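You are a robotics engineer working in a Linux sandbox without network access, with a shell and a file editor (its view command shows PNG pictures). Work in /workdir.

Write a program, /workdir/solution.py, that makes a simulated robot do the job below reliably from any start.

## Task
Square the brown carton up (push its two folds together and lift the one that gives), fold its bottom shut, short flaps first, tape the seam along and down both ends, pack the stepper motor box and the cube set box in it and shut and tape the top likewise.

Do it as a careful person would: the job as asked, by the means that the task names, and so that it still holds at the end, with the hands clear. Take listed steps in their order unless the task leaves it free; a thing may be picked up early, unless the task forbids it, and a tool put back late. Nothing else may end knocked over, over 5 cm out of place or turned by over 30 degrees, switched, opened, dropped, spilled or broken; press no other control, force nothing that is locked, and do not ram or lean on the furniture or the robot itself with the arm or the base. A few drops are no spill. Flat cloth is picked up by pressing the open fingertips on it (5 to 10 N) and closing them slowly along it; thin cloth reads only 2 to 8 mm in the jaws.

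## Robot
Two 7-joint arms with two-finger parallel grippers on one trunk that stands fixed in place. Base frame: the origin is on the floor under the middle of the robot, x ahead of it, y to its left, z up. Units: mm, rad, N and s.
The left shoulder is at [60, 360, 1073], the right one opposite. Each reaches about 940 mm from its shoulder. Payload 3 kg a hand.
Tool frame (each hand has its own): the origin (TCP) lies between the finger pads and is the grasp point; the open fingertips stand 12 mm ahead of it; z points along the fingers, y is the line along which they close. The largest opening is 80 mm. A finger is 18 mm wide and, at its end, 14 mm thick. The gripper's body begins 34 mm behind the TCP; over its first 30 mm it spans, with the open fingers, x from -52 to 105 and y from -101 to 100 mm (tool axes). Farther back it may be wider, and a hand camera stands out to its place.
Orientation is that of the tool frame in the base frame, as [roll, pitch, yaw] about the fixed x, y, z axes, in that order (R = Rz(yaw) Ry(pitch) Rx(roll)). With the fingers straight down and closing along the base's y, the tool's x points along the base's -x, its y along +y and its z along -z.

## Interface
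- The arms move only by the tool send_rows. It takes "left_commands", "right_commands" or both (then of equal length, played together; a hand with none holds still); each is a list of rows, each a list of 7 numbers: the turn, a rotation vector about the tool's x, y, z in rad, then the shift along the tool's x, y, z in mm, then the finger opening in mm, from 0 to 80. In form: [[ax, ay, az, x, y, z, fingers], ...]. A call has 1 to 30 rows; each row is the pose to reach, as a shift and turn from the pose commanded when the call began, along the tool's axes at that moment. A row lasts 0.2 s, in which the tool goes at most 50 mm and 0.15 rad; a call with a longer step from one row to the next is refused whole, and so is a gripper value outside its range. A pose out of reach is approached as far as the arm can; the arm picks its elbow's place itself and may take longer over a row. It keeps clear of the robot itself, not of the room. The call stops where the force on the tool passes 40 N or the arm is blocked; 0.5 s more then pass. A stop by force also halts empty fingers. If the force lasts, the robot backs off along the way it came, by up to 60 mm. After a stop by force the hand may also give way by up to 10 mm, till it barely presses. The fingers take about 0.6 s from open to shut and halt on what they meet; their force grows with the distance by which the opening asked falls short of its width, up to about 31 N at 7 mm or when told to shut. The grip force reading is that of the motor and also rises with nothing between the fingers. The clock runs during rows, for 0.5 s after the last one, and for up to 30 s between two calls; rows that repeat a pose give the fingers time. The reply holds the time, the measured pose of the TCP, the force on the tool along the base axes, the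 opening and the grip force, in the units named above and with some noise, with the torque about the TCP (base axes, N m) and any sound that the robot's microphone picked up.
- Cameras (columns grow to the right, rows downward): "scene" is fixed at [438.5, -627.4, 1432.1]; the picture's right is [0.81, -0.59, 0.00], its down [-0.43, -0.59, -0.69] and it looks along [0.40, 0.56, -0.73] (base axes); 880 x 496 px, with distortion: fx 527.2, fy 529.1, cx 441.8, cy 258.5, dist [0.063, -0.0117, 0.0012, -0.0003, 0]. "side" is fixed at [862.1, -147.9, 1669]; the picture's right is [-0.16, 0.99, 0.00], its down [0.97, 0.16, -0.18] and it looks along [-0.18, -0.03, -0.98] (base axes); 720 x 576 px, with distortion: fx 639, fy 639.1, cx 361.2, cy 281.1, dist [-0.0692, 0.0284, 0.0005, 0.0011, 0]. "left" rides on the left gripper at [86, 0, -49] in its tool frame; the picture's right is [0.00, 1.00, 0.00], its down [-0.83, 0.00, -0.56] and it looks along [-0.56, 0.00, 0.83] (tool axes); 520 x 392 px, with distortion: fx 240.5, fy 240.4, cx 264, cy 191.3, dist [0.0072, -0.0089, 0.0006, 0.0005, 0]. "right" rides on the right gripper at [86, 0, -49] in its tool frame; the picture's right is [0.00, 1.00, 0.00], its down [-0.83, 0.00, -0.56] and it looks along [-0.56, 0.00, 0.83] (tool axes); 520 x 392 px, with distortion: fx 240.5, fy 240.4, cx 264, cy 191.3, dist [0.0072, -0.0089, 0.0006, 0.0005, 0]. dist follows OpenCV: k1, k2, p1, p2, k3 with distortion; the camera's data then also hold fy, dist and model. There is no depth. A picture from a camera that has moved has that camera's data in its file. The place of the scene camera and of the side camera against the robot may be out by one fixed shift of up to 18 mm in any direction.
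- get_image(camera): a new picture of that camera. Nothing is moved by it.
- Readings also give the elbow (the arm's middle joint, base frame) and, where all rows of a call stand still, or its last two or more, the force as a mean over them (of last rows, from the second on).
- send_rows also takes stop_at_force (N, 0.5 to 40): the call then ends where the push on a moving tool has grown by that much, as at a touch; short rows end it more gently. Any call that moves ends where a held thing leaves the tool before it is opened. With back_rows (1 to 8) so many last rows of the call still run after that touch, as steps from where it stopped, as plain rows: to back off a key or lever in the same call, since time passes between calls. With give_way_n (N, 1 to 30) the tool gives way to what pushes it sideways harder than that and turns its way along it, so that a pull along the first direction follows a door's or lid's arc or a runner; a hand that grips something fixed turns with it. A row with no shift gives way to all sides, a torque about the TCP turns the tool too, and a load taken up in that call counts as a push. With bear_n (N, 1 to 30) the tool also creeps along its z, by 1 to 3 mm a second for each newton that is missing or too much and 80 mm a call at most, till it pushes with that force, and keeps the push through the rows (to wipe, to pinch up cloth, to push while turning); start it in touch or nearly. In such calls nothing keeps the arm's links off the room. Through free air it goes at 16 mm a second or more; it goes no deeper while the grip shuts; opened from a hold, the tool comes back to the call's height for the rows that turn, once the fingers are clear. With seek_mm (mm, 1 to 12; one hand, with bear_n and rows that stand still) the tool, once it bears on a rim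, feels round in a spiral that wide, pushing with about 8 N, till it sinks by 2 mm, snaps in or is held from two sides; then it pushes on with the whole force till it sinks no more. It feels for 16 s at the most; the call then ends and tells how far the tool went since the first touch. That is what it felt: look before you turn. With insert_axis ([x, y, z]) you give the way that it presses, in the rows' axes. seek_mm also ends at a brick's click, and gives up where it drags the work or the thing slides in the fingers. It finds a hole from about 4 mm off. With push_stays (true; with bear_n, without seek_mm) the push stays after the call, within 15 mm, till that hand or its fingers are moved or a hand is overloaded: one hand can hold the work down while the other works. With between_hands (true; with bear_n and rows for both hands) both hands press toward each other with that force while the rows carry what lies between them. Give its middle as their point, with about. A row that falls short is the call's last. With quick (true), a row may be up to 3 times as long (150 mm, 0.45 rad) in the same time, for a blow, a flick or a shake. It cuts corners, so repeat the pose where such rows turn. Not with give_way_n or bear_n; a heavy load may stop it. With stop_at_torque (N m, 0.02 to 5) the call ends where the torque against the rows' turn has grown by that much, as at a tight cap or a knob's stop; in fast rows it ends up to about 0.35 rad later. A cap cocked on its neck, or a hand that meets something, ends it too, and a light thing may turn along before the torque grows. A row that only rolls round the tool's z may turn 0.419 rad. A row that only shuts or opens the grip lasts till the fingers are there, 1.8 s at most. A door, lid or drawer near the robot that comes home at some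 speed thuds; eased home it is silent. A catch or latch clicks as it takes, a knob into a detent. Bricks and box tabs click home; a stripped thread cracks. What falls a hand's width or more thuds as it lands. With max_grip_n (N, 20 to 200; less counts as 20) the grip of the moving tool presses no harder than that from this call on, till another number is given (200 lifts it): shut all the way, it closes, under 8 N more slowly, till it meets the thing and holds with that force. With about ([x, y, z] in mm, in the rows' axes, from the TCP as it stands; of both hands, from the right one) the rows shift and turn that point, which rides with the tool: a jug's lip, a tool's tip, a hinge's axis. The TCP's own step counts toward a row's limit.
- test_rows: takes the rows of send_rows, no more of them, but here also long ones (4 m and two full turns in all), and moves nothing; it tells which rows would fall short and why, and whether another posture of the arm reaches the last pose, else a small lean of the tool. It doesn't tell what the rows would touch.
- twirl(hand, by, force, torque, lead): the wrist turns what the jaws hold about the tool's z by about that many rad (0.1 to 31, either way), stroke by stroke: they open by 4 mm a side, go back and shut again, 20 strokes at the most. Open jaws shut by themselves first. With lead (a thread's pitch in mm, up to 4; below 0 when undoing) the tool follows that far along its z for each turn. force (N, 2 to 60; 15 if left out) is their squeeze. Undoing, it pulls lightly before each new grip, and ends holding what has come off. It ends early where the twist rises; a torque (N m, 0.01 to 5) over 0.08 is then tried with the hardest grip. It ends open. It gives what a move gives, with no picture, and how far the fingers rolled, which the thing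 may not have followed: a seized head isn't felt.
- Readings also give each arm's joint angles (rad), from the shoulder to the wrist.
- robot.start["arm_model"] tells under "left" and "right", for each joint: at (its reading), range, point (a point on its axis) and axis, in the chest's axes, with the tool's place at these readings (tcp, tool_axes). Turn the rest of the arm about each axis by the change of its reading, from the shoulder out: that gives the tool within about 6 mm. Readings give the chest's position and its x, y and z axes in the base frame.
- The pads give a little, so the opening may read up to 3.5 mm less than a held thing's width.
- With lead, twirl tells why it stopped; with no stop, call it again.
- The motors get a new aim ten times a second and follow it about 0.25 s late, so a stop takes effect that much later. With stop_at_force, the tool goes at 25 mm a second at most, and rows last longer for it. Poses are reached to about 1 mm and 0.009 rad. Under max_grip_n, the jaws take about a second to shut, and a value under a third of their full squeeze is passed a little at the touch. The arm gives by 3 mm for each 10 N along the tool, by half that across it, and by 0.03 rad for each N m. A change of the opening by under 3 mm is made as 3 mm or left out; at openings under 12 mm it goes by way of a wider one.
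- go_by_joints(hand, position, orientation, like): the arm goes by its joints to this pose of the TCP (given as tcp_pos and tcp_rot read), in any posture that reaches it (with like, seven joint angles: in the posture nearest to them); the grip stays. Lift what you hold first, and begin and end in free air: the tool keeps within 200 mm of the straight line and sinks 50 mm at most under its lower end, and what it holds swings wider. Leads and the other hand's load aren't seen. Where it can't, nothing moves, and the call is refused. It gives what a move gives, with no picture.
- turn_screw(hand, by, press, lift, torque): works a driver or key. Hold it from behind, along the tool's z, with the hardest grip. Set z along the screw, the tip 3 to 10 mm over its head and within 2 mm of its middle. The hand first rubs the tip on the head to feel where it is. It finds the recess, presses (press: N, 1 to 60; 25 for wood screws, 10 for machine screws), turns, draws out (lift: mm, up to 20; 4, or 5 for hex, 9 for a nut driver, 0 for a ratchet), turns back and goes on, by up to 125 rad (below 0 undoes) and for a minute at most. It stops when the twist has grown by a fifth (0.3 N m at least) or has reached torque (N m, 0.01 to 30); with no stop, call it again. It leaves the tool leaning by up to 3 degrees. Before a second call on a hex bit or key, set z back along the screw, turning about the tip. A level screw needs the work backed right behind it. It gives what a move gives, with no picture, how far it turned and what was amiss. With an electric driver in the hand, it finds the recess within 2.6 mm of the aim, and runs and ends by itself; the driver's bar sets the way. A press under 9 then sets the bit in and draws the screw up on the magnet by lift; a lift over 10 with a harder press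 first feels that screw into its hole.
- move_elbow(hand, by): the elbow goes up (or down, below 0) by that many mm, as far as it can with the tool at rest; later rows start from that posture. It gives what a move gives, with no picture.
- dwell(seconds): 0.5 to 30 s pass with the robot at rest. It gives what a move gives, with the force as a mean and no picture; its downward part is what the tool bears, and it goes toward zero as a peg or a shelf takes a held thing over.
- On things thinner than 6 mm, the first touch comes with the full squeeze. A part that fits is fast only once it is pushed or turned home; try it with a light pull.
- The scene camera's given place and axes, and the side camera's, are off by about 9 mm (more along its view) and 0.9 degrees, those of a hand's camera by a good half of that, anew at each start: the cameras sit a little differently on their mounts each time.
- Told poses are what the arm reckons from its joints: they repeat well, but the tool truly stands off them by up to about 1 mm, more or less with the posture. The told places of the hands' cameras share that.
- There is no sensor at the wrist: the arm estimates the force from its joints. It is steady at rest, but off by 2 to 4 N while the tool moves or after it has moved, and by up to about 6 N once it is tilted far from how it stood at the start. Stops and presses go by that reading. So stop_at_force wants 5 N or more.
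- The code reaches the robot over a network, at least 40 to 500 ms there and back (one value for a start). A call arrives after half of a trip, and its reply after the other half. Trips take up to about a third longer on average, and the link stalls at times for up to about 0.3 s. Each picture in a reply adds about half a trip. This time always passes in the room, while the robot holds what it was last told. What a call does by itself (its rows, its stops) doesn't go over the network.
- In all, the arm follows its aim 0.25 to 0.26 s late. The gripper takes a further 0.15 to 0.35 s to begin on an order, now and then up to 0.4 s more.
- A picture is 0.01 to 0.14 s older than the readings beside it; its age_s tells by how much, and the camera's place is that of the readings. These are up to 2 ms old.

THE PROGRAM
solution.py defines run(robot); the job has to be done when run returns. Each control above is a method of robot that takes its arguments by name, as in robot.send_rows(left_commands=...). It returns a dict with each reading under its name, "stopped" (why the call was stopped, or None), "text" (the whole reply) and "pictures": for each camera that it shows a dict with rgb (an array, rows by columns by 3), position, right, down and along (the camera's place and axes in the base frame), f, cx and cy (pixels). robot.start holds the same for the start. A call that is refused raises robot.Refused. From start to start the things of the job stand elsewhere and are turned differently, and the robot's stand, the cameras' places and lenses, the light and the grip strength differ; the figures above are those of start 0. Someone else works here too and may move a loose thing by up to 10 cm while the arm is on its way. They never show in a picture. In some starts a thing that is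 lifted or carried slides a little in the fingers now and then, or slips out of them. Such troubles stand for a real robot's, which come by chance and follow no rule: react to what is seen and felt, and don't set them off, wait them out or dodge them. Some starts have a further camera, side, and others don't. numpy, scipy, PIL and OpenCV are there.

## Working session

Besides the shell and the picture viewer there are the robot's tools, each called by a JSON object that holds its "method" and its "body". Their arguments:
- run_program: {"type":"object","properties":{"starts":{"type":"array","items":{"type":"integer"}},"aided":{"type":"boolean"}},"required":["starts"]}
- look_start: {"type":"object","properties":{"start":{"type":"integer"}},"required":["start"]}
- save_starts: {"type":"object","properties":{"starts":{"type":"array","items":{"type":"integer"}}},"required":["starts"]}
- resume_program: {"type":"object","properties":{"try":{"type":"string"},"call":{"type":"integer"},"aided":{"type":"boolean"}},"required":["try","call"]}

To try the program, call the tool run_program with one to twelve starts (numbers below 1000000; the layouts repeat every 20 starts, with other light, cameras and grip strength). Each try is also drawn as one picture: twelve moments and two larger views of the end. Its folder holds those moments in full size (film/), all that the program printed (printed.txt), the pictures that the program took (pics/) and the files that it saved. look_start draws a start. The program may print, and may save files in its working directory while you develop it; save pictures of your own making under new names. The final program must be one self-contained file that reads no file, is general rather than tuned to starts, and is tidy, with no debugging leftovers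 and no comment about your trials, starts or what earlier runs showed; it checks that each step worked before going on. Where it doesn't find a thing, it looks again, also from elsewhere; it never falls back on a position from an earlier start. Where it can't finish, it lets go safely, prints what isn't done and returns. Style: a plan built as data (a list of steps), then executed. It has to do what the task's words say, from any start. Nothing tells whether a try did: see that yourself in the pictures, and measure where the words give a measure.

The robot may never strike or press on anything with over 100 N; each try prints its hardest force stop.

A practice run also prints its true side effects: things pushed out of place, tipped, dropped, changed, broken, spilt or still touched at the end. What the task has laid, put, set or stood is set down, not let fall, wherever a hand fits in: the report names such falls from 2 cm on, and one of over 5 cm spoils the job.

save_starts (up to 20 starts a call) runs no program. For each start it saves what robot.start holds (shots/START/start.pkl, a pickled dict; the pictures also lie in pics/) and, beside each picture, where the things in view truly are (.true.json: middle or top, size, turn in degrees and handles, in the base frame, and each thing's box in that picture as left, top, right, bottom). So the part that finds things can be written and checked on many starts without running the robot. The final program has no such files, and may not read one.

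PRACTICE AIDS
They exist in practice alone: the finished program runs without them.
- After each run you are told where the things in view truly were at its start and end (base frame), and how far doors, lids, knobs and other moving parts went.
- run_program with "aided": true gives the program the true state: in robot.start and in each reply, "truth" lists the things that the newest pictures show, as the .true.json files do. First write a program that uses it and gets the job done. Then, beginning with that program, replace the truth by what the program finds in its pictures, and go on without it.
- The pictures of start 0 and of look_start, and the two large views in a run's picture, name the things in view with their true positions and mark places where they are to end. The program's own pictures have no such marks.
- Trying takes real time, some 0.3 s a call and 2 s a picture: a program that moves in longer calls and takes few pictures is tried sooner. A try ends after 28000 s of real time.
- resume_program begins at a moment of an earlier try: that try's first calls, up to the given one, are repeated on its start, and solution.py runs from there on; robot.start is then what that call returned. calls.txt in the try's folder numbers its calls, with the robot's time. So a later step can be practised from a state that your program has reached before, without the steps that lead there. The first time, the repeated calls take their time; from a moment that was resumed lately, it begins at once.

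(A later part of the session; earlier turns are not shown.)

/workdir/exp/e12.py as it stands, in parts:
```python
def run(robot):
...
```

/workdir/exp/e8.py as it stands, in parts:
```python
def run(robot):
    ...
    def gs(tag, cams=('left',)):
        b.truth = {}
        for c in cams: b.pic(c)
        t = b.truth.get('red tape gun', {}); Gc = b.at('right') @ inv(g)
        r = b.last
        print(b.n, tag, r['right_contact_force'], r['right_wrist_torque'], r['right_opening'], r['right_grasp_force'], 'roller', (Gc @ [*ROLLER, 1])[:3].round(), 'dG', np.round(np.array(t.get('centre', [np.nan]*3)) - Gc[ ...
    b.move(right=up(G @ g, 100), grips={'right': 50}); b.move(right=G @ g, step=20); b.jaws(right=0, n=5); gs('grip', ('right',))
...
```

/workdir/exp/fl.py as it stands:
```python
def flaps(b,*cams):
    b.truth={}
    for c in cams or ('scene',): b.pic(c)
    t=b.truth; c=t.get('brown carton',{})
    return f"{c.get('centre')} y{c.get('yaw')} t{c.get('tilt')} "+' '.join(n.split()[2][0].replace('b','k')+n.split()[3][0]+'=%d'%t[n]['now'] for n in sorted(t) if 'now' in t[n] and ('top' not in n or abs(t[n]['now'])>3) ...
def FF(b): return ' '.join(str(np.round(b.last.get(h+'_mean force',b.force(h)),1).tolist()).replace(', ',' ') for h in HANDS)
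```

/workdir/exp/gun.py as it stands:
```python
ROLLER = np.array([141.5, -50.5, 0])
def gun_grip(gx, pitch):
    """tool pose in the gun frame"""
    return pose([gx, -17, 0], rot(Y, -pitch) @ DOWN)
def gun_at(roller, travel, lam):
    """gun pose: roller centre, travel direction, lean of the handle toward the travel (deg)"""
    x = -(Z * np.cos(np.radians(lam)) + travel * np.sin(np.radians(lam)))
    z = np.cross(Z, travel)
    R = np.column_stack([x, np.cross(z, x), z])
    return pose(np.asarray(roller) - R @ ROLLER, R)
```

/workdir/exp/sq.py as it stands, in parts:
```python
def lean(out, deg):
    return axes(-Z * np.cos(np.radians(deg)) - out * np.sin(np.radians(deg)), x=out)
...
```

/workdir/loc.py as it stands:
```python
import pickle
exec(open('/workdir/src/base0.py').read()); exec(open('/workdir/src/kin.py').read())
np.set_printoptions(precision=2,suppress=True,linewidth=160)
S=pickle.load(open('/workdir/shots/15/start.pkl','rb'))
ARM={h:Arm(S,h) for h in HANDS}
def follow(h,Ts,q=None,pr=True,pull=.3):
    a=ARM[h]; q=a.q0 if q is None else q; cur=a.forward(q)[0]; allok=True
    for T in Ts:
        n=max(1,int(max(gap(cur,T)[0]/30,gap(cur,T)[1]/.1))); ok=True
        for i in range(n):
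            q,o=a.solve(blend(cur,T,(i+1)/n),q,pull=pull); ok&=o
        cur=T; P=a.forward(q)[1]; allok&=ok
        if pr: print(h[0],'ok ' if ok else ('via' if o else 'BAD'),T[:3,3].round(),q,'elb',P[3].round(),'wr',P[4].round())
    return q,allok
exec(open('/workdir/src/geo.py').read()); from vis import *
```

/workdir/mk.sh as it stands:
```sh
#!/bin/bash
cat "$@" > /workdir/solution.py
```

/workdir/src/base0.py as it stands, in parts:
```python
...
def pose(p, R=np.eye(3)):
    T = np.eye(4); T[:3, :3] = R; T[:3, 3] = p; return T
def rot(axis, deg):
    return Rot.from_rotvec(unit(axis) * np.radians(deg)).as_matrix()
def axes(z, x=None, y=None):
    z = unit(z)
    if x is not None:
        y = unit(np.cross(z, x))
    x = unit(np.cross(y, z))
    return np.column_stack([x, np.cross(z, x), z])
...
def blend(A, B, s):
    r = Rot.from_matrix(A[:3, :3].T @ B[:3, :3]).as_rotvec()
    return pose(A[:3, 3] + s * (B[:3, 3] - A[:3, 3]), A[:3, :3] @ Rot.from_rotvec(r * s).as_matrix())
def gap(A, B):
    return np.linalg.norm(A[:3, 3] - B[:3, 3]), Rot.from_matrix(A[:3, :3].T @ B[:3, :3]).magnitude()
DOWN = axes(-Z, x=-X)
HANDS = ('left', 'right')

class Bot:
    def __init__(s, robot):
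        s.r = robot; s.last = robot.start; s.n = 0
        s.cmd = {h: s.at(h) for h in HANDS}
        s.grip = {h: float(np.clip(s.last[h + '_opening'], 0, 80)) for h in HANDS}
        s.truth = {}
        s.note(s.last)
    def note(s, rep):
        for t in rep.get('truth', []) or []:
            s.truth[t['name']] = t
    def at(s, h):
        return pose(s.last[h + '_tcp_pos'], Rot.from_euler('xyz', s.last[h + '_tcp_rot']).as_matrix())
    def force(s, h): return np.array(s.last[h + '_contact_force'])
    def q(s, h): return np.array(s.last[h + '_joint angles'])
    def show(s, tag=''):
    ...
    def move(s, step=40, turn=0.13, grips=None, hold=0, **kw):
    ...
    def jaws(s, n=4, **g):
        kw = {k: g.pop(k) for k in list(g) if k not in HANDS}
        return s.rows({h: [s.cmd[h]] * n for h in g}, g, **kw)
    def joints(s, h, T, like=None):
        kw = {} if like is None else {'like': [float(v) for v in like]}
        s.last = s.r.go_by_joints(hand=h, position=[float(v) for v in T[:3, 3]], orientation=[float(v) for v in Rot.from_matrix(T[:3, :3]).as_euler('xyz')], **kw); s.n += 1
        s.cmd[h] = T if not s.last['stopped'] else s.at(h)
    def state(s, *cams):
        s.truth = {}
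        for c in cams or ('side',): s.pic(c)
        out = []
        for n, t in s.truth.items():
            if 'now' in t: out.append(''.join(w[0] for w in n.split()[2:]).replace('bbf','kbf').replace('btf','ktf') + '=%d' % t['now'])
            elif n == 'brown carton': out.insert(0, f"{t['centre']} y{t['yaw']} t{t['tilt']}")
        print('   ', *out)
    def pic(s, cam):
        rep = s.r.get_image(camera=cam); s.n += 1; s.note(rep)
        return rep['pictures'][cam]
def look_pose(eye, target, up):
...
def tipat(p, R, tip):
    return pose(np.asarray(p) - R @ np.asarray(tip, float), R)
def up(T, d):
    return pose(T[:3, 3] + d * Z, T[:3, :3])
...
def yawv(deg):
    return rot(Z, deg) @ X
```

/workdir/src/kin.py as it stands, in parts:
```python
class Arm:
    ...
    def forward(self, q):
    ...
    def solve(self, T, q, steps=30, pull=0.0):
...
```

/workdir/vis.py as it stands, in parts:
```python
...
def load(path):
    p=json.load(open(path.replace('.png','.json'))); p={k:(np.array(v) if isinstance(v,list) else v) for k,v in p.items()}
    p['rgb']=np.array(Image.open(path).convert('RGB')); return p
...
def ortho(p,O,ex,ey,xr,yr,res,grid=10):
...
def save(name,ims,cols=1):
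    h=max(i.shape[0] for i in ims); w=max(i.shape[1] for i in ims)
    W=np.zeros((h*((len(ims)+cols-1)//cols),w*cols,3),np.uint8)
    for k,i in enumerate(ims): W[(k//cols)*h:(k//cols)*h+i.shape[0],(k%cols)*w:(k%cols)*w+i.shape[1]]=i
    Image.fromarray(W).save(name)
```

{"method": "resume_program", "body": {"try": "012_start15", "call": 44, "aided": true}}

```text
start 15: the program ran to its end; ended at 113 s after 17 calls; force stops 0; side effects: none; picture: runs/013_start15/film.png
truly, at the start (base frame, mm): brown carton middle [693.0, -51.0, 742.0], turned -97.0 degrees; stepper motor box middle [727.0, 267.0, 765.0], turned -92.0 degrees; brown carton inside top [653.0, -46.0, 813.0], turned -97.0 degrees; cube set box middle [880.0, 78.0, 755.0], turned 52.0 degrees; brown carton back bottom flap middle [595.0, -180.0, 751.0], turned to 0.0 degrees (shut 90.0, open 0.0); brown carton back wall middle [675.0, -190.0, 751.0], turned to 178.0 degrees (shut 90.0, open 0.0); brown carton right wall middle [672.0, -220.0, 744.0], turned to 2.0 degrees (shut 90.0, open 0.0); brown carton back top flap middle [756.0, -200.0, 751.0], turned to 0.0 degrees (shut 90.0, open 0.0); brown carton front bottom flap middle [612.0, -41.0, 742.0], turned to 0.0 degrees (shut 90.0, open 0.0); brown carton right top flap middle [749.0, -229.0, 744.0], turned to -0.0 degrees (shut 90.0, open 0.0); brown carton left bottom flap middle [619.0, -12.0, 748.0], turned to 0.0 degrees (shut 90.0, open 0.0); brown carton left wall middle [696.0, -21.0, 748.0], turned to 2.0 degrees (shut 90.0, open 0.0); brown carton front top flap middle [773.0, -61.0, 742.0], turned to 0.0 degrees (shut 90.0, open 0.0); brown carton left top flap middle [773.0, -31.0, 748.0], turned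 to 0.0 degrees (shut 90.0, open 0.0)
truly, at the end (base frame, mm): brown carton middle [696.0, 74.0, 856.0], turned 179.0 degrees; stepper motor box middle [727.0, 267.0, 765.0], turned -92.0 degrees; brown carton inside top [694.0, 2.0, 896.0], turned 179.0 degrees; cube set box middle [880.0, 78.0, 755.0], turned 52.0 degrees; brown carton right bottom flap middle [587.0, 5.0, 934.0], turned to 0.7 degrees (shut 90.0, open 0.0); brown carton left bottom flap middle [791.0, 0.0, 934.0], turned to -0.0 degrees (shut 90.0, open 0.0); brown carton front bottom flap middle [697.0, 106.0, 918.0], turned to -63.5 degrees (shut 90.0, open 0.0); brown carton back bottom flap middle [681.0, -101.0, 918.0], turned to -63.8 degrees (shut 90.0, open 0.0); brown carton left wall middle [791.0, 0.0, 856.0], turned to 85.3 degrees (shut 90.0, open 0.0); brown carton right wall middle [587.0, 5.0, 856.0], turned to 85.3 degrees (shut 90.0, open 0.0); brown carton back wall middle [681.0, -69.0, 856.0], turned to 94.7 degrees (shut 90.0, open 0.0); brown carton left top flap middle [791.0, 0.0, 779.0], turned to 0.0 degrees (shut 90.0, open 0.0); brown carton right top flap middle [587.0, 5.0, 779.0], turned to 0.0 degrees (shut 90.0, open 0.0); brown carton front top flap middle [696.0, 74.0, 775.0], turned to 0.8 degrees (shut 90.0, open 0.0); brown carton back top flap middle [681.0, -69.0, 775.0], turned to 0.1 degrees (shut 90.0, open 0.0); carton leaflet middle [1095.0, -169.0, 873.0], turned -91.0 degrees
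truly, parts that move: brown carton back bottom flap turns from 90 (shut) to 0 (open) degrees: 0 at the start, -121.7 to 0 on the way, -63.8 at the end; brown carton back wall turns from 90 (shut) to 0 (open) degrees: 178 at the start, 93.5 to 178 on the way, 94.7 at the end; brown carton right wall turns from 90 (shut) to 0 (open) degrees: 2 at the start, 2 to 86.5 on the way, 85.3 at the end; brown carton back top flap turns from 90 (shut) to 0 (open) degrees: 0 at the start, -0.2 to 0.6 on the way, 0.1 at the end; brown carton front bottom flap turns from 90 (shut) to 0 (open) degrees: 0 at the start, -120.6 to 0.1 on the way, -63.5 at the end; brown carton right top flap turns from 90 (shut) to 0 (open) degrees: -0 at the start, -0 to -0 on the way, 0 at the end; brown carton left bottom flap turns from 90 (shut) to 0 (open) degrees: 0 at the start, -0.1 to 0 on the way, -0 at the end; brown carton left wall turns from 90 (shut) to 0 (open) degrees: 2 at the start, 2 to 86.5 on the way, 85.3 at the end
short left 123.1 0.551
short right 124.5 0.486
short left 136.0 0.485
short right 116.5 0.372
(-10, 55) [-1.0 -0.5 -1.5] [-1.8 -2.1 -0.9] [696.0, 73.0, 856.0] y179.0 t90 kb=-63 fb=-63 lb=0 lw=84 rb=0 rw=84
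[ 0.215  1.1    0.45   0.431 -0.398  1.649 -2.257] [-0.766  0.785  1.527  1.913 -0.824  1.306  0.651]
stopped: stopped in row 9 (left hand): the arm was blocked (arm near the other arm); the commanded pose is now the measured one
(90, 36) [1.6 -0.1 -1.5] [-1.7 -0.8 -1.2] [696.0, 73.0, 856.0] y179.0 t90 kb=-63 fb=-63 lb=0 lw=84 rb=0 rw=84
short left 56.3 0.196
short right 54.5 0.155
(25, 55) [-1.0 0.0 -1.0] [-2.7 -1.3 -0.4] [696.0, 73.0, 856.0] y179.0 t90 kb=-63 fb=-63 lb=0 lw=84 rb=0 rw=84
stopped: stopped in row 1 (left hand): the arm was blocked (arm near the other arm); the commanded pose is now the measured one
(135, 34) [-0.8 0.8 -2.2] [-1.5 -1.1 0.1] [696.0, 73.0, 856.0] y179.0 t90 kb=-63 fb=-63 lb=0 lw=84 rb=0 rw=84
stopped: stopped in row 2 (left hand): the arm was blocked (arm near the other arm); the commanded pose is now the measured one
(50, 50) [0.8 0.4 -3.5] [-0.7 0.6 -1.4] [696.0, 73.0, 856.0] y179.0 t90 kb=-63 fb=-63 lb=0 lw=84 rb=0 rw=84
stopped: stopped in row 1 (left hand): the arm was blocked (arm near the other arm); the commanded pose is now the measured one
(150, 36) [0.6 0.7 -3.4] [-0.8 0.1 -2.0] [696.0, 73.0, 856.0] y179.0 t90 kb=-63 fb=-63 lb=0 lw=84 rb=0 rw=84
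stopped: stopped in row 9 (left hand): the arm was blocked (hand on something outside); the commanded pose is now the measured one
(165, 40) [0.6 0.4 -0.1] [-4.6 -1.9 -1.1] [696.0, 74.0, 856.0] y179.0 t90 kb=-63 fb=-63 lb=0 lw=85 rb=0 rw=85
stopped: stopped in row 2 (left hand): the arm was blocked (arm near the other arm); the commanded pose is now the measured one
16 [696.0, 74.0, 856.0] y179.0 t90 kb=-63 fb=-63 lb=0 lw=85 rb=0 rw=85
```

View /workdir/runs/013_start15/film.png

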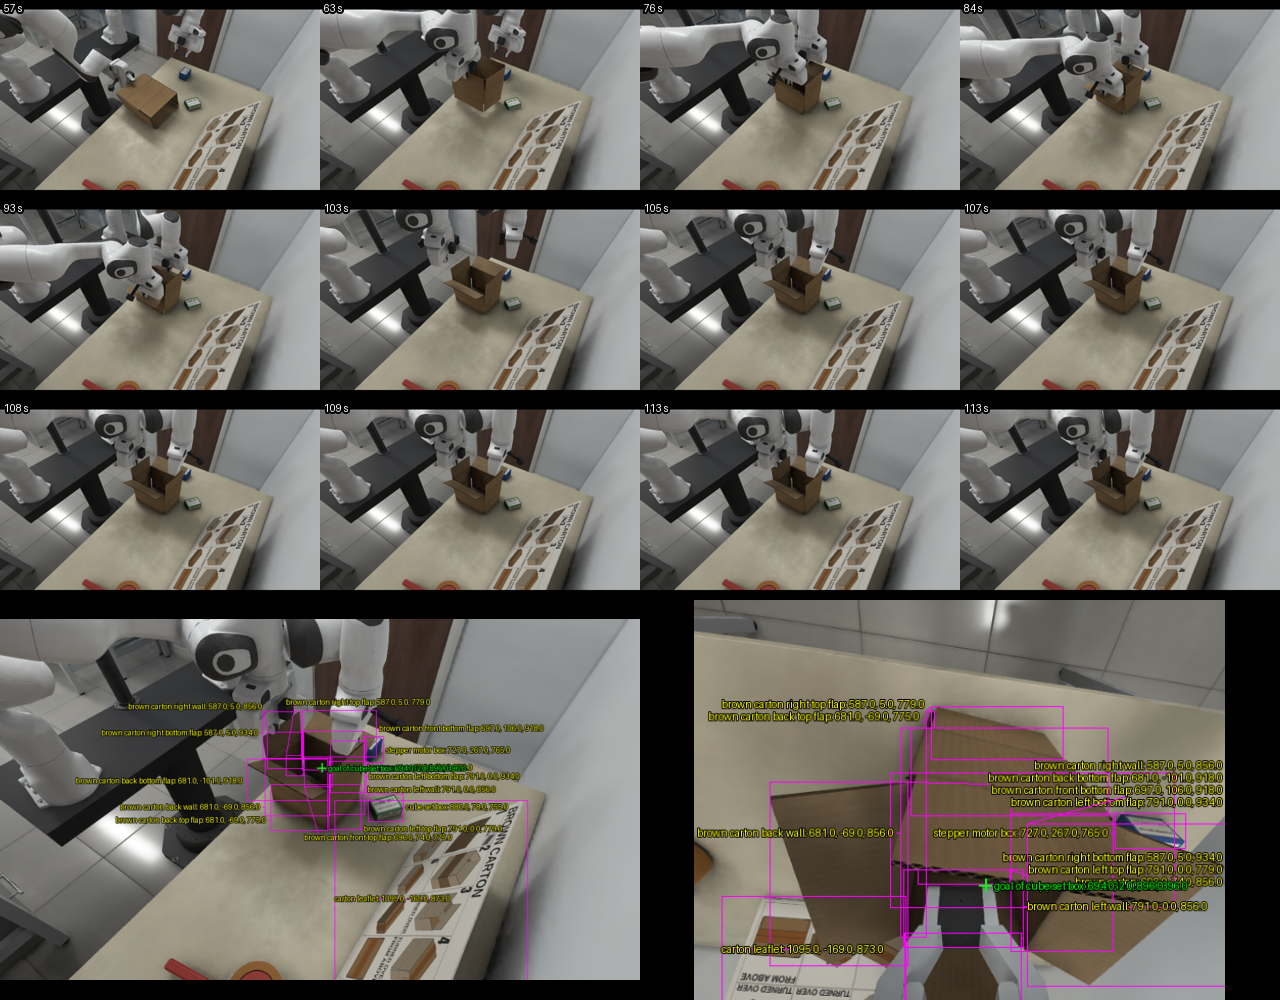

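```bash
cd /workdir; cat > tmp/lay.py <<'E'
exec(open('loc.py').read())
import glob
ims=[]
for s in range(20):
    p=load(glob.glob(f'shots/{s}/pics/*_side.png')[0]); q=load(glob.glob(f'shots/{s}/pics/*_scene.png')[0])
    a=ortho(p,[0,0,740],-Y,X,(-450,700),(400,1150),3,grid=0); c=ortho(q,[0,0,740],-Y,X,(-450,700),(400,1150),3,grid=0)
    a=np.where((a.sum(2)==0)[...,None],c,a).copy()
    for x in (500,600,700,800): cv2.line(a,(0,int((1150-x)/3)),(12,int((1150-x)/3)),(255,0,0),1)
    cv2.line(a,(0,int((1150-600)/3)),(400,int((1150-600)/3)),(0,255,255),1); cv2.line(a,(150,0),(150,300),(0,255,255),1)
    for y in (360,-360): cv2.circle(a,(int((450-y)/3),int((1150-60)/3)),int(785/3),(255,0,255),1)
    cv2.putText(a,str(s),(5,20),0,.7,(255,0,0),2); ims.append(a)
save('tmp/m.png',ims,5)
E
python tmp/lay.py
```

```text
(no output)
```

View /workdir/tmp/m.png

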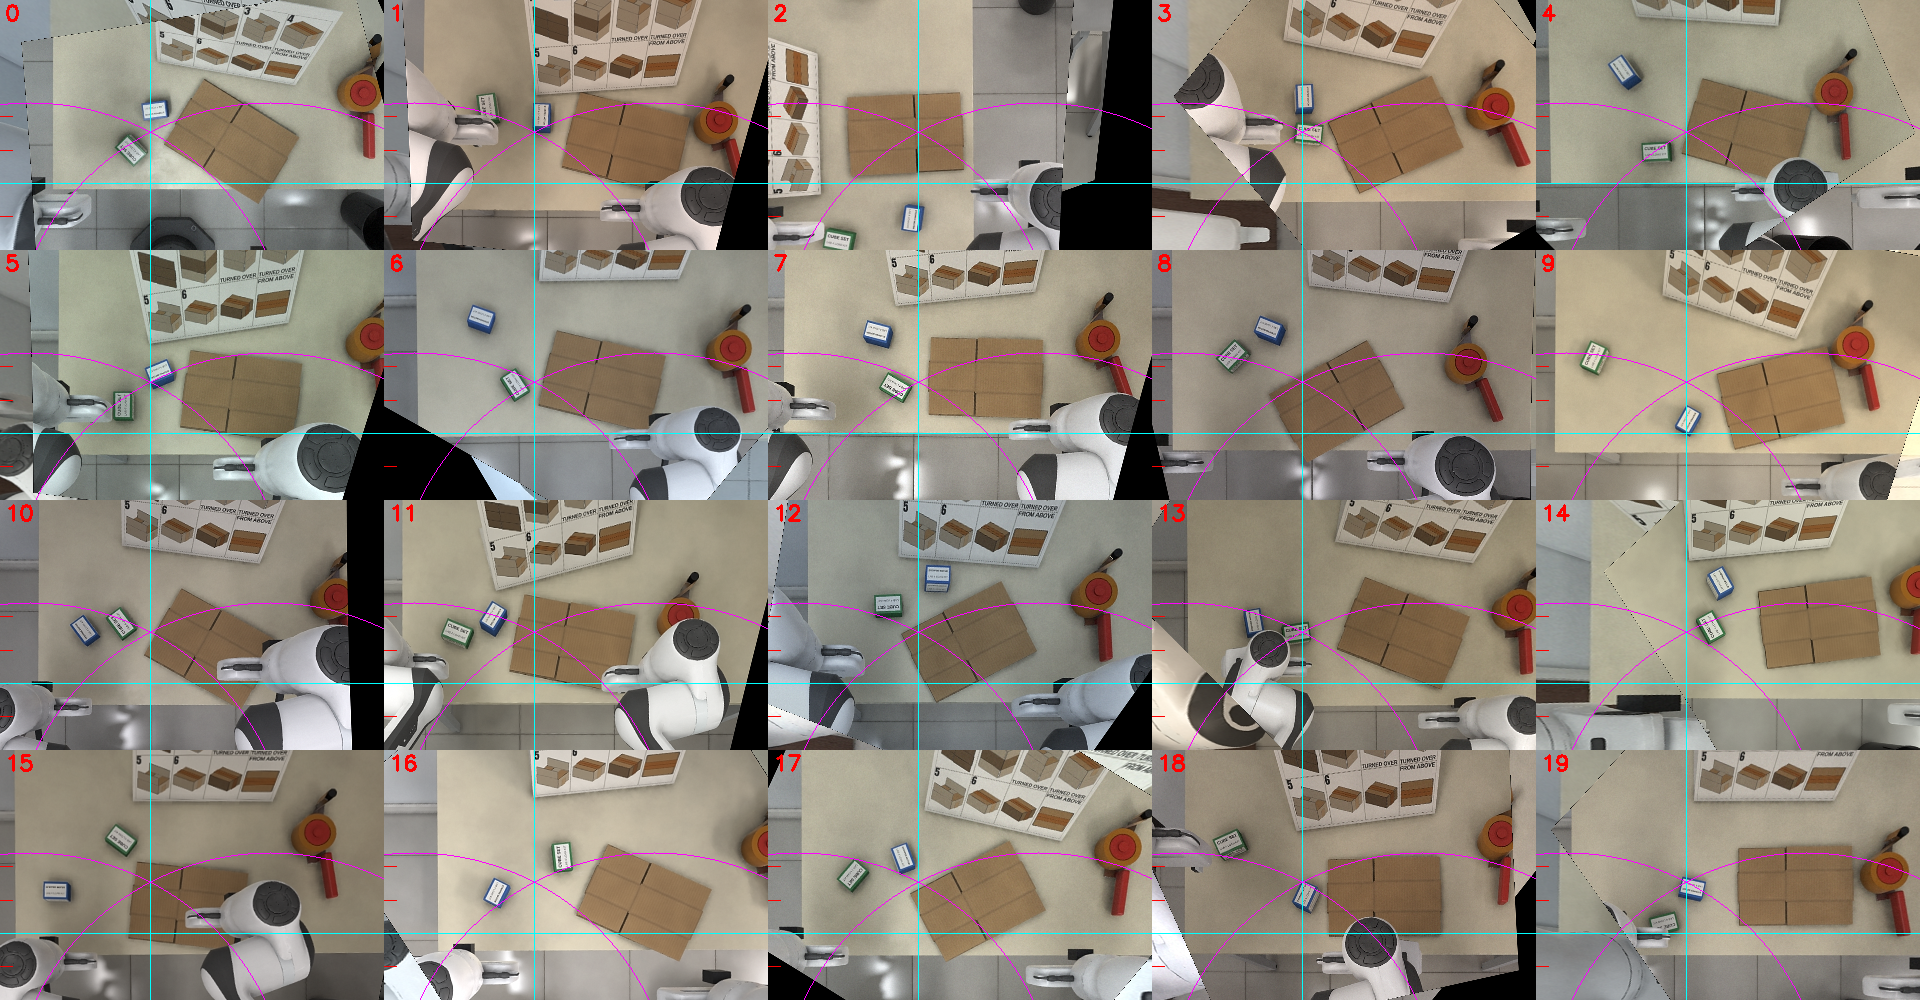

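```bash
cd /workdir
cat > tmp/k1.py <<'E'
exec(open('loc.py').read()); exec(open('exp/gun.py').read())
rng=np.random.default_rng(0)
a=ARM['right']; lo,hi=a.range.T; print(a.range.T)
def margin(q): return np.minimum(q-np.r_[lo[:3],.8,lo[4:]],hi-q).min()
def track(Ts,q):
    m=9; Q=[]
    for T in Ts:
        q,ok=a.solve(T,q,pull=.5,steps=25)
        if not ok: return -1,Q
        m=min(m,margin(q)); Q.append(q)
    return m,Q
for flip in (0,180):
  for psi in range(0,360,30):
    t=yawv(psi); res=[]
    for top in (905,837):
      c=np.array([675+15*abs(t[0]),0,top]); G=pose([-46,-17,0],rot(Z,flip)@DOWN)
      ks=[(-115,-55,0),(-115,0,0),(-100,12,0),(-50,12,0),(0,12,10),(50,12,30),(100,12,50),(115,0,55),(115,-55,55),(125,-60,30)]
      Ts=[gun_at(c+s*t+h*Z,t,l)@G for s,h,l in ks]
      best=(-1,None)
      for k in range(14):
        q0=a.q0 if k==0 else lo+(hi-lo)*rng.uniform(.15,.85,7)
        if k: q0[[0,1,2]]=a.q0[[0,1,2]]+rng.normal(0,.4,3); q0[3]=1.7
        q,ok=a.solve(Ts[0],q0,steps=80,pull=.3)
        if not ok: continue
        m,Q=track(Ts,q)
        if m>best[0]: best=(m,Q)
      res.append(best)
    print(flip,psi,[round(r[0],2) for r in res],*( (res[0][1][0],res[0][1][-2]) if res[0][1] else ()))
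E
time python tmp/k1.py
```

```text
[[-2.86 -1.73 -2.86  0.1  -2.86 -0.58 -3.65]
 [ 2.86  1.73  2.86  3.04  2.86  3.12  2.08]]
0 0 [-1, -1]
0 30 [-1, -1]
0 60 [-1, -1]
0 90 [np.float64(0.26), np.float64(0.26)] [ 0.65  0.2  -0.23  2.26 -2.61  0.94 -0.29] [ 1.08  1.01 -0.26  1.14 -1.78  0.93 -1.83]
0 120 [-1, -1]
0 150 [np.float64(0.04), np.float64(0.08)] [-0.26  0.79  0.66  1.52  1.8   0.73  0.66] [-0.12  0.43  0.92  2.31  2.79  0.94 -1.1 ]
0 180 [np.float64(0.0), -1] [-0.08  1.26  0.77  0.8   0.95  1.12  1.26] [-0.51  0.27  0.94  2.51  1.86  1.2  -0.59]
0 210 [-1, -1]
0 240 [-1, -1]
0 270 [-1, -1]
0 300 [-1, -1]
0 330 [-1, -1]
180 0 [-1, -1]
180 30 [-1, -1]
180 60 [-1, -1]
180 90 [-1, -1]
180 120 [-1, -1]
180 150 [-1, -1]
180 180 [np.float64(0.0), -1] [-0.11  1.29  0.87  0.8   0.84  1.1  -1.86] [ 0.91  0.18 -0.49  2.53  1.99  1.46 -3.65]
180 210 [-1, -1]
180 240 [-1, -1]
180 270 [-1, -1]
180 300 [-1, -1]
180 330 [-1, -1]
real	0m11.497s
user	0m11.538s
sys	0m0.060s
```

```bash
cd /workdir; cat > tmp/k1.py <<'E'
exec(open('loc.py').read()); exec(open('exp/gun.py').read())
rng=np.random.default_rng(0)
a=ARM['right']; lo,hi=a.range.T
def margin(q): return np.minimum(q-np.r_[lo[:3],.8,lo[4:]],hi-q).min()
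def track(Ts,q):
    m=9; Q=[]
    for T in Ts:
        q,ok=a.solve(T,q,pull=.5,steps=25)
        if not ok: return -1,Q
        m=min(m,margin(q)); Q.append(q)
    return m,Q
for flip,pitch in ((0,0),(0,20),(180,20),(180,35)):
  for psi in range(0,360,15):
    t=yawv(psi); res=[]
    for top in (905,837):
      c=np.array([675+15*abs(t[0]),-20,top]); G=pose([-46,-17,0],rot(Y,-pitch)@rot(Z,flip)@DOWN)
      ks=[(-115,-55,0),(-115,0,0),(-100,12,0),(-50,12,0),(0,12,10),(50,12,30),(100,12,50),(115,0,55),(115,-55,55),(125,-60,30)]
      Ts=[gun_at(c+s*t+h*Z,t,l)@G for s,h,l in ks]
      best=(-1,None)
      for k in range(14):
        q0=a.q0 if k==0 else lo+(hi-lo)*rng.uniform(.15,.85,7)
        if k: q0[[0,1,2]]=a.q0[[0,1,2]]+rng.normal(0,.4,3); q0[3]=1.7
        q,ok=a.solve(Ts[0],q0,steps=80,pull=.3)
        if not ok: continue
        m,Q=track(Ts,q)
        if m>best[0]: best=(m,Q)
      res.append(best)
    if max(r[0] for r in res)>-1: print(flip,pitch,psi,[float(round(r[0],2)) for r in res],*( (res[0][1][0].round(1),res[0][1][-2].round(1)) if res[0][1] else ()))
E
time python tmp/k1.py
```

```text
0 0 90 [0.21, 0.2] [ 0.6  0.2 -0.2  2.3 -2.7  0.9 -0.3] [ 1.1  0.9 -0.2  1.2 -1.8  0.9 -1.8]
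0 0 150 [0.07, 0.12] [-0.6  1.1  1.2  1.6  1.3  0.4  0.7] [-0.3  0.5  1.1  2.4  2.7  0.9 -1.1]
0 0 165 [0.49, 0.47] [-0.3  1.   0.8  1.3  1.3  0.8  1. ] [-0.6  0.4  1.2  2.5  2.3  1.  -0.9]
0 0 180 [0.03, -1.0] [-0.   1.2  0.5  0.8  1.2  1.2  1.2] [-0.5  0.2  0.9  2.5  1.8  1.3 -0.6]
0 20 90 [0.18, 0.1] [ 1.2  0.2 -0.9  2.1 -2.5  0.4 -0.3] [ 1.2  1.1 -0.4  1.  -1.2  1.  -2.2]
0 20 105 [0.02, 0.0] [-0.5  0.4  0.8  2.  -2.8  0.3 -0.5] [ 0.8  0.8  0.2  1.5 -1.9  1.1 -1.9]
0 20 120 [0.21, 0.08] [-0.8  1.   1.2  1.7 -2.7  0.2 -1.5] [ 0.6  0.6  0.4  1.8 -2.2  1.  -1.8]
0 20 135 [0.19, 0.07] [-0.6  1.   1.   1.7 -1.1 -0.2 -3. ] [ 0.2  0.5  0.8  2.1 -2.6  0.9 -1.6]
0 20 165 [0.09, 0.09] [ 0.4  0.8 -0.3  1.3  1.6  1.1  1.2] [ 0.6  0.   0.2  2.5  2.8  0.8 -0.8]
0 20 180 [-1.0, 0.01]
180 20 90 [0.17, 0.09] [-1.1  0.9  1.5  2.3 -2.5  1.   1.9] [ 0.9  1.1  0.1  1.  -1.6  1.2  1. ]
180 20 105 [0.25, 0.08] [-1.   1.1  1.5  2.1 -2.6  0.7  1.6] [ 0.7  0.8  0.4  1.5 -2.   1.1  1.2]
180 20 120 [0.39, 0.01] [-0.9  1.3  1.4  1.8 -2.5  0.3  1.2] [ 0.3  0.7  0.7  1.9 -2.3  1.1  1.3]
180 20 135 [0.03, 0.05] [ 0.1  0.5  0.3  1.7  1.9  0.4 -2.3] [ 2.2  1.7 -1.5  1.9  2.8  0.3 -2. ]
180 20 165 [0.0, -1.0] [-0.3  1.   0.9  1.3  0.8  0.7 -1.7] [-0.8 -0.8  1.6  2.6  2.9  1.1 -3.2]
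180 20 180 [-1.0, 0.03]
180 35 105 [0.46, 0.46] [ 0.9  0.4 -0.5  1.8  2.2 -0.  -2. ] [ 1.6  1.1 -1.   1.4 -0.5  0.7  0.7]
180 35 120 [0.4, 0.59] [-0.3  0.5  0.5  1.8 -1.4 -0.2  0.9] [ 0.7  0.6  0.4  1.7 -1.8  1.   1.2]
180 35 135 [0.18, 0.21] [-0.6  0.9  1.   1.8 -0.6  0.1 -0.3] [ 2.1  1.1 -1.1  2.1  0.8 -0.3 -0.5]
180 35 150 [0.19, 0.02] [ 0.6  0.7 -0.4  1.5  1.5  0.8 -1.7] [ 2.3  1.5 -1.4  2.2  2.7  0.4 -2.2]
180 35 165 [0.02, -1.0] [ 0.3  0.8 -0.1  1.2  1.2  1.  -1.7] [-0.7 -1.2  1.7  2.5  2.8  0.8 -2.7]
real	0m42.710s
user	0m42.841s
sys	0m0.028s
```

```bash
cd /workdir
cat > dry.py <<'E'
"""kinematic dry run: python dry.py [runs/X call]"""
import sys,pickle
exec(open('/workdir/loc.py').read())
def segd(a,b,c,d):
    s=np.linspace(0,1,12); A=a+s[:,None]*(b-a); B=c+s[:,None]*(d-c)
    return np.linalg.norm(A[:,None]-B[None],axis=2).min()
def caps(h,q):
    T,P,A=ARM[h].forward(q); z=T[:3,2]; p=T[:3,3]; y=T[:3,1]; x=T[:3,0]
    return {'up':(P[1],P[3],65),'fore':(P[3],P[5],58),'wr':(P[5],p-210*z,52),'l7':(p-230*z,p-130*z,46),'hand':(p-68*z-72*y,p-68*z+72*y,32),'cam':(p-65*z-35*x,p-65*z+88*x,20),'fin':(p-30*z,p,16)}
def armgap(ql,qr):
    L,R=caps('left',ql),caps('right',qr)
    return min((round(float(segd(a[0],a[1],b[0],b[1])-a[2]-b[2])),i,j) for i,a in L.items() for j,b in R.items())
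class Fake:
    class Refused(Exception): pass
    def __init__(s,start,verbose=False):
        s.q={h:np.array(start[h+'_joint angles']) for h in HANDS}; s.o={h:start[h+'_opening'] for h in HANDS}
        s.T={h:pose(start[h+'_tcp_pos'],Rot.from_euler('xyz',start[h+'_tcp_rot']).as_matrix()) for h in HANDS}
        s.start={**S,**start}; s.n=0; s.verbose=verbose; s.fake=True
    def rep(s):
        r={'stopped':None,'text':'','pictures':{}}
        for h in HANDS: r.update({h+'_tcp_pos':s.T[h][:3,3].tolist(),h+'_tcp_rot':Rot.from_matrix(s.T[h][:3,:3]).as_euler('xyz').tolist(),h+'_contact_force':[0,0,0],h+'_wrist_torque':[0,0,0],h+'_opening':s.o[h],h+'_grasp_force':0,h+'_joint angles':s.q[h].tolist()})
        return r
    def send_rows(s,left_commands=None,right_commands=None,**kw):
        s.n+=1; C={h:c for h,c in zip(HANDS,(left_commands,right_commands)) if c}; T0=dict(s.T); bad={}; g=(999,); m={h:9 for h in C}
        for i in range(len(next(iter(C.values())))):
            for h,c in C.items():
                r=c[i]; T=T0[h]@pose(r[3:6],Rot.from_rotvec(r[:3]).as_matrix()); d,a=gap(T,s.T[h])
                if d>50.01 or a>.1501: print('STEP',s.n,h,i,d,a)
                s.T[h]=T; s.o[h]=r[6]; q,ok=ARM[h].solve(T,s.q[h],pull=.3); s.q[h]=q
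                lo,hi=ARM[h].range.T; mm=np.minimum(q-np.r_[lo[:3],.8,lo[4:]],hi-q); m[h]=min(m[h],mm.min())
                if not ok: bad.setdefault(h,[]).append(i)
            g=min(g,armgap(s.q['left'],s.q['right']))
        if bad or g[0]<25 or s.verbose or min(m.values())<.08: print(f'  #{s.n}','BAD' if bad else '',{h:(b[0],b[-1]) for h,b in bad.items()},g,*[f'{h[0]} m{m[h]:.2f} {s.T[h][:3,3].round()} {s.q[h].round(1)}' for h in C])
        return s.rep()
    def go_by_joints(s,hand,position,orientation,like=None):
        s.n+=1; T=pose(position,Rot.from_euler('xyz',orientation).as_matrix()); s.T[hand]=T
        s.q[hand],ok=ARM[hand].solve(T,s.q[hand] if like is None else like,steps=100,pull=.3); print('  joints',hand,ok,s.q[hand]); return s.rep()
    def dwell(s,seconds): s.n+=1; return s.rep()
    def get_image(s,camera): s.n+=1; return {'stopped':None,'pictures':{camera:None}}
if __name__=='__main__':
    a=[x for x in sys.argv[1:] if x!='-v']
    st=S if not a else [r for r in pickle.load(open(a[0]+'/log.pkl','rb')) if r['n']<=int(a[1])][-1] if len(a)>1 else pickle.load(open(a[0],'rb'))
    g={}; exec(open('/workdir/solution.py').read(),g); g['run'](Fake(st,'-v' in sys.argv))
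E
python - <<'E'
s=open('/workdir/src/base0.py').read()
s=s.replace("        s.truth = {}\n        s.note(s.last)\n    def note(s, rep):\n","        s.truth = {}; s.log = []; s.n = N0\n        s.note(s.last)\n    def note(s, rep):\n        if 'left_tcp_pos' in rep and not hasattr(s.r, 'fake'):\n            import pickle\n            s.log.append({'n': s.n, **{k: v for k, v in rep.items() if k.startswith(HANDS) or k in ('stopped', 'time')}}); pickle.dump(s.log, open('log.pkl', 'wb'))\n")
s=s.replace("HANDS = ('left', 'right')\n","HANDS = ('left', 'right')\nN0 = 0\n")
s=s.replace("    def state(s, *cams):","    def dwell(s, t):\n        while t > 0:\n            s.last = s.r.dwell(seconds=min(t, 30)); s.n += 1; s.note(s.last); t -= 30\n    def state(s, *cams):")
s=s.replace("        s.cmd[h] = T if not","        s.note(s.last); s.cmd[h] = T if not")
open('/workdir/src/base0.py','w').write(s)
E
cat >> exp/fl.py <<'E'
C0 = np.array([690, -90, 902.]); U = yawv(-15); V = np.cross(Z, U)
def sc(a): return np.sin(np.radians(a)), np.cos(np.radians(a))
def two(b, P, *ks, tag='', **kw):
    ok = b.move(**{h: [P(h, *k) for k in ks] for h in HANDS}, hold=3, **kw); print(b.n, tag, ks[-1], FF(b), flaps(b)); return ok
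OUTL = {'left': V, 'right': -V}; OUTS = {'left': -U, 'right': U}
def splay(h, a, r, dz=0):
    o = OUTL[h]; s, c = sc(a)
    return tipat(C0 + 71.6 * o + r * (o * s + Z * c) + 1.6 * (-o * c + Z * s) + dz * Z, axes(-Z, x=o), [9 if a < 90 else -9, 0, 12])
def short(h, a, r, dz=0):
    o = OUTS[h]; s, c = sc(a)
    return tipat(C0 - 4 * Z + 101.6 * o + r * (-o * s + Z * c) + 1.6 * (o * c + Z * s) + dz * Z, axes(-Z, x=o), [-9 if a <= 90 else 9, 0, 12])
def long(h, v, z, ln=30):
    return tipat(C0 + v * OUTL[h] + z * Z, lean(OUTL[h], ln), [-9, 0, 12])
E
cat > exp/e13.py <<'E'
N0=17
def run(robot):
    b = Bot(robot); b.grip['right']=0
    T=b.cmd['right']; g=-U
    F = pose(C0 + (231.5 - 18 - 162) * Z - 71 * V + 12 * g, axes(-Z, x=g))
    b.move(right=[up(T, 30), up(blend(T, F, .5), 90), up(F, 30)], step=30)
    b.move(right=F, step=10); b.jaws(right=40); b.move(right=up(F, 50)); print(flaps(b,'scene','right'))
    b.move(**{h:splay(h,-10,55,50) for h in HANDS},grips={'left':50,'right':50})
    two(b,splay,(-10,55),(20,55),(45,55),(60,55),step=10); b.dwell(30); two(b,splay,(30,55),(10,55),step=10)
    two(b,splay,(30,55),(60,55),step=10); b.dwell(60); two(b,splay,(30,55),(10,55),(10,55,50),step=10)
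    way={'left':[C0+110*V-60*U+105*Z,C0+60*V-120*U+100*Z],'right':[C0-110*V+60*U+105*Z,C0-60*V+120*U+90*Z]}
    b.move(**{h:[pose(way[h][0],axes(-Z,x=2*OUTL[h]+OUTS[h])),pose(way[h][1],axes(-Z,x=OUTL[h]+2*OUTS[h])),short(h,-15,55,35)] for h in HANDS},grips={'left':0,'right':0})
    two(b,short,(-15,55),step=15)
    two(b,short,(20,55),(45,50),(70,45),(90,36),step=8); two(b,short,(60,50),(25,55),step=10)
    two(b,short,(60,50),(90,36),(105,22),(120,28),(135,34),step=8); two(b,short,(105,22),(90,36),(50,50),step=10)
    two(b,short,(90,36),(105,22),(135,30),step=8); two(b,short,(150,36),(165,40),step=3,stop_at_force=12)
    b.move(**{h:up(b.cmd[h],80) for h in HANDS},step=15); print(b.n,flaps(b))
E
./mk.sh src/base0.py exp/fl.py exp/e13.py
python - <<'E'
exec(open('/workdir/loc.py').read())
st={}
for h,T in (('left',pose([700,250,960],rot(Z,-90)@DOWN)),('right',pose([590,-150,880],axes(X,x=-Y)))):
    q,ok=follow(h,[T],pr=False); print(ok,q)
    st.update({h+'_joint angles':q.tolist(),h+'_opening':0,h+'_tcp_pos':T[:3,3].tolist(),h+'_tcp_rot':Rot.from_matrix(T[:3,:3]).as_euler('xyz').tolist()})
pickle.dump(st,open('/workdir/tmp/st.pkl','wb'))
E
python dry.py tmp/st.pkl | grep '#'
```

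```text
True [ 0.01  0.42  0.18  1.79 -0.09  0.94 -1.34]
True [ 0.66  0.45 -0.1   2.46 -2.56  1.35  1.48]
  #7  {} (-7, 'cam', 'cam') l m0.27 [ 703.  -40. 1018.] [ 0.4  0.8  0.3  1.1 -0.2  1.3 -1.2] r m0.91 [ 677. -140. 1018.] [ 0.2  0.4  0.2  1.7 -0.1  1.1 -0.9]
  #8  {} (-7, 'cam', 'cam') l m0.29 [718.  16. 943.] [ 0.3  0.8  0.2  1.3 -0.2  1.1 -1.3] r m0.92 [ 662. -196.  943.] [ 0.1  0.4  0.2  1.9 -0.1  0.9 -1. ]
  #19 BAD {'right': (12, 12)} (31, 'wr', 'fore') l m0.46 [568. -57. 998.] [ 0.6  0.4  0.1  1.7 -0.   1.   0.4] r m0.00 [ 812. -123.  998.] [ 0.3  1.   0.1  0.8 -0.1  1.4 -2.5]
  #20  {} (33, 'wr', 'fore') l m0.93 [568. -57. 963.] [ 0.6  0.4  0.   1.8 -0.   1.   0.4] r m0.00 [ 812. -123.  963.] [ 0.2  1.   0.3  0.8 -0.3  1.3 -2.5]
  #22  {} (-15, 'wr', 'fore') l m0.71 [618. -71. 912.] [ 0.7  0.6  0.   1.5 -0.   0.9  0.4] r m0.11 [ 762. -109.  912.] [ 0.1  0.8  0.4  1.3 -0.3  1.1 -2.4]
  #24  {} (-15, 'wr', 'fore') l m0.70 [604. -67. 961.] [ 0.7  0.5 -0.   1.6  0.   1.   0.4] r m0.36 [ 776. -113.  961.] [ 0.1  0.8  0.4  1.2 -0.3  1.2 -2.4]
  #26  {} (-14, 'wr', 'fore') l m0.70 [625. -73. 887.] [ 0.7  0.7 -0.   1.5  0.   0.9  0.4] r m0.40 [ 755. -107.  887.] [ 0.   0.9  0.4  1.3 -0.4  1.  -2.3]
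  #28  {} (-10, 'wr', 'fore') l m0.72 [619. -71. 943.] [ 0.7  0.6 -0.1  1.5  0.   1.   0.4] r m0.47 [ 761. -109.  943.] [ 0.   0.8  0.5  1.3 -0.4  1.1 -2.4]
  #30  {} (-8, 'wr', 'fore') l m0.73 [622. -72. 890.] [ 0.7  0.7 -0.1  1.5  0.1  0.9  0.4] r m0.47 [ 758. -108.  890.] [ 0.   0.9  0.5  1.3 -0.4  1.1 -2.3]
  #32  {} (-7, 'wr', 'fore') l m0.73 [612. -69. 872.] [ 0.7  0.7 -0.1  1.6  0.1  0.9  0.4] r m0.46 [ 768. -111.  872.] [ 0.   0.9  0.5  1.3 -0.4  1.1 -2.3]
  #34  {} (2, 'wr', 'fore') l m0.75 [612. -69. 952.] [ 0.7  0.6 -0.1  1.6  0.1  1.   0.4] r m0.42 [ 768. -111.  952.] [ 0.   0.8  0.5  1.2 -0.4  1.2 -2.4]
```

```bash
cd /workdir; python - <<'E'
s=open('exp/fl.py').read()
s=s.replace("return tipat(C0 + 71.6 * o + r","return tipat(C0 + (-10 if h=='left' else 10) * U + 71.6 * o + r")
s=s.replace("+ dz * Z, axes(-Z, x=o), [-9 if a <= 90 else 9, 0, 12])","+ dz * Z, lean(o, ln), [-9 if a <= 90 - ln else 9, 0, 12])").replace("o = OUTS[h]; s, c = sc(a)","o = OUTS[h]; s, c = sc(a); ln = 20 if h == 'left' else 0")
open('exp/fl.py','w').write(s)
s=open('exp/e13.py').read()
s=s.replace("(-10,55","(-6,55").replace("splay(h,-10,","splay(h,-6,").replace("short(h,-15,55,35)","short(h,-10,55,28)").replace("(-15,55)","(-10,55)").replace("C0-60*V+120*U+90*Z","C0-60*V+110*U+85*Z")
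open('exp/e13.py','w').write(s)
E
./mk.sh src/base0.py exp/fl.py exp/e13.py;python dry.py tmp/st.pkl | grep '#'
```

```text
  #7  {} (5, 'cam', 'cam') l m0.36 [ 695.  -34. 1019.] [ 0.4  0.7  0.3  1.2 -0.2  1.3 -1.2] r m0.88 [ 685. -146. 1019.] [ 0.2  0.4  0.2  1.7 -0.1  1.1 -0.9]
  #8  {} (5, 'cam', 'cam') l m0.38 [709.  18. 943.] [ 0.3  0.7  0.2  1.4 -0.2  1.1 -1.3] r m0.89 [ 671. -198.  943.] [ 0.1  0.4  0.2  1.9 -0.1  0.9 -1. ]Traceback (most recent call last):
  File "/workdir/dry.py", line 43, in <module>
    g={}; exec(open('/workdir/solution.py').read(),g); g['run'](Fake(st,'-v' in sys.argv))
                                                       ~~~~~~~~^^^^^^^^^^^^^^^^^^^^^^^^^^^
  File "<string>", line 156, in run
  File "<string>", line 142, in short
NameError: name 'lean' is not defined. Did you mean: 'len'?
```

```bash
cd /workdir; ./mk.sh src/base0.py exp/sq.py exp/fl.py exp/e13.py;python dry.py tmp/st.pkl | grep '#'
```

```text
  #7  {} (5, 'cam', 'cam') l m0.36 [ 695.  -34. 1019.] [ 0.4  0.7  0.3  1.2 -0.2  1.3 -1.2] r m0.88 [ 685. -146. 1019.] [ 0.2  0.4  0.2  1.7 -0.1  1.1 -0.9]
  #8  {} (5, 'cam', 'cam') l m0.38 [709.  18. 943.] [ 0.3  0.7  0.2  1.4 -0.2  1.1 -1.3] r m0.89 [ 671. -198.  943.] [ 0.1  0.4  0.2  1.9 -0.1  0.9 -1. ]
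  #19  {} (59, 'cam', 'cam') l m0.51 [569. -58. 988.] [ 0.7  0.3 -0.   2.  -0.3  0.5  0.7] r m0.03 [ 808. -122.  992.] [ 0.2  1.   0.3  0.8 -0.3  1.4 -2.5]
  #20  {} (78, 'wr', 'fore') l m1.02 [569. -58. 960.] [ 0.7  0.3 -0.   2.  -0.3  0.5  0.7] r m0.06 [ 808. -122.  964.] [ 0.1  1.   0.3  0.9 -0.3  1.3 -2.5]
```

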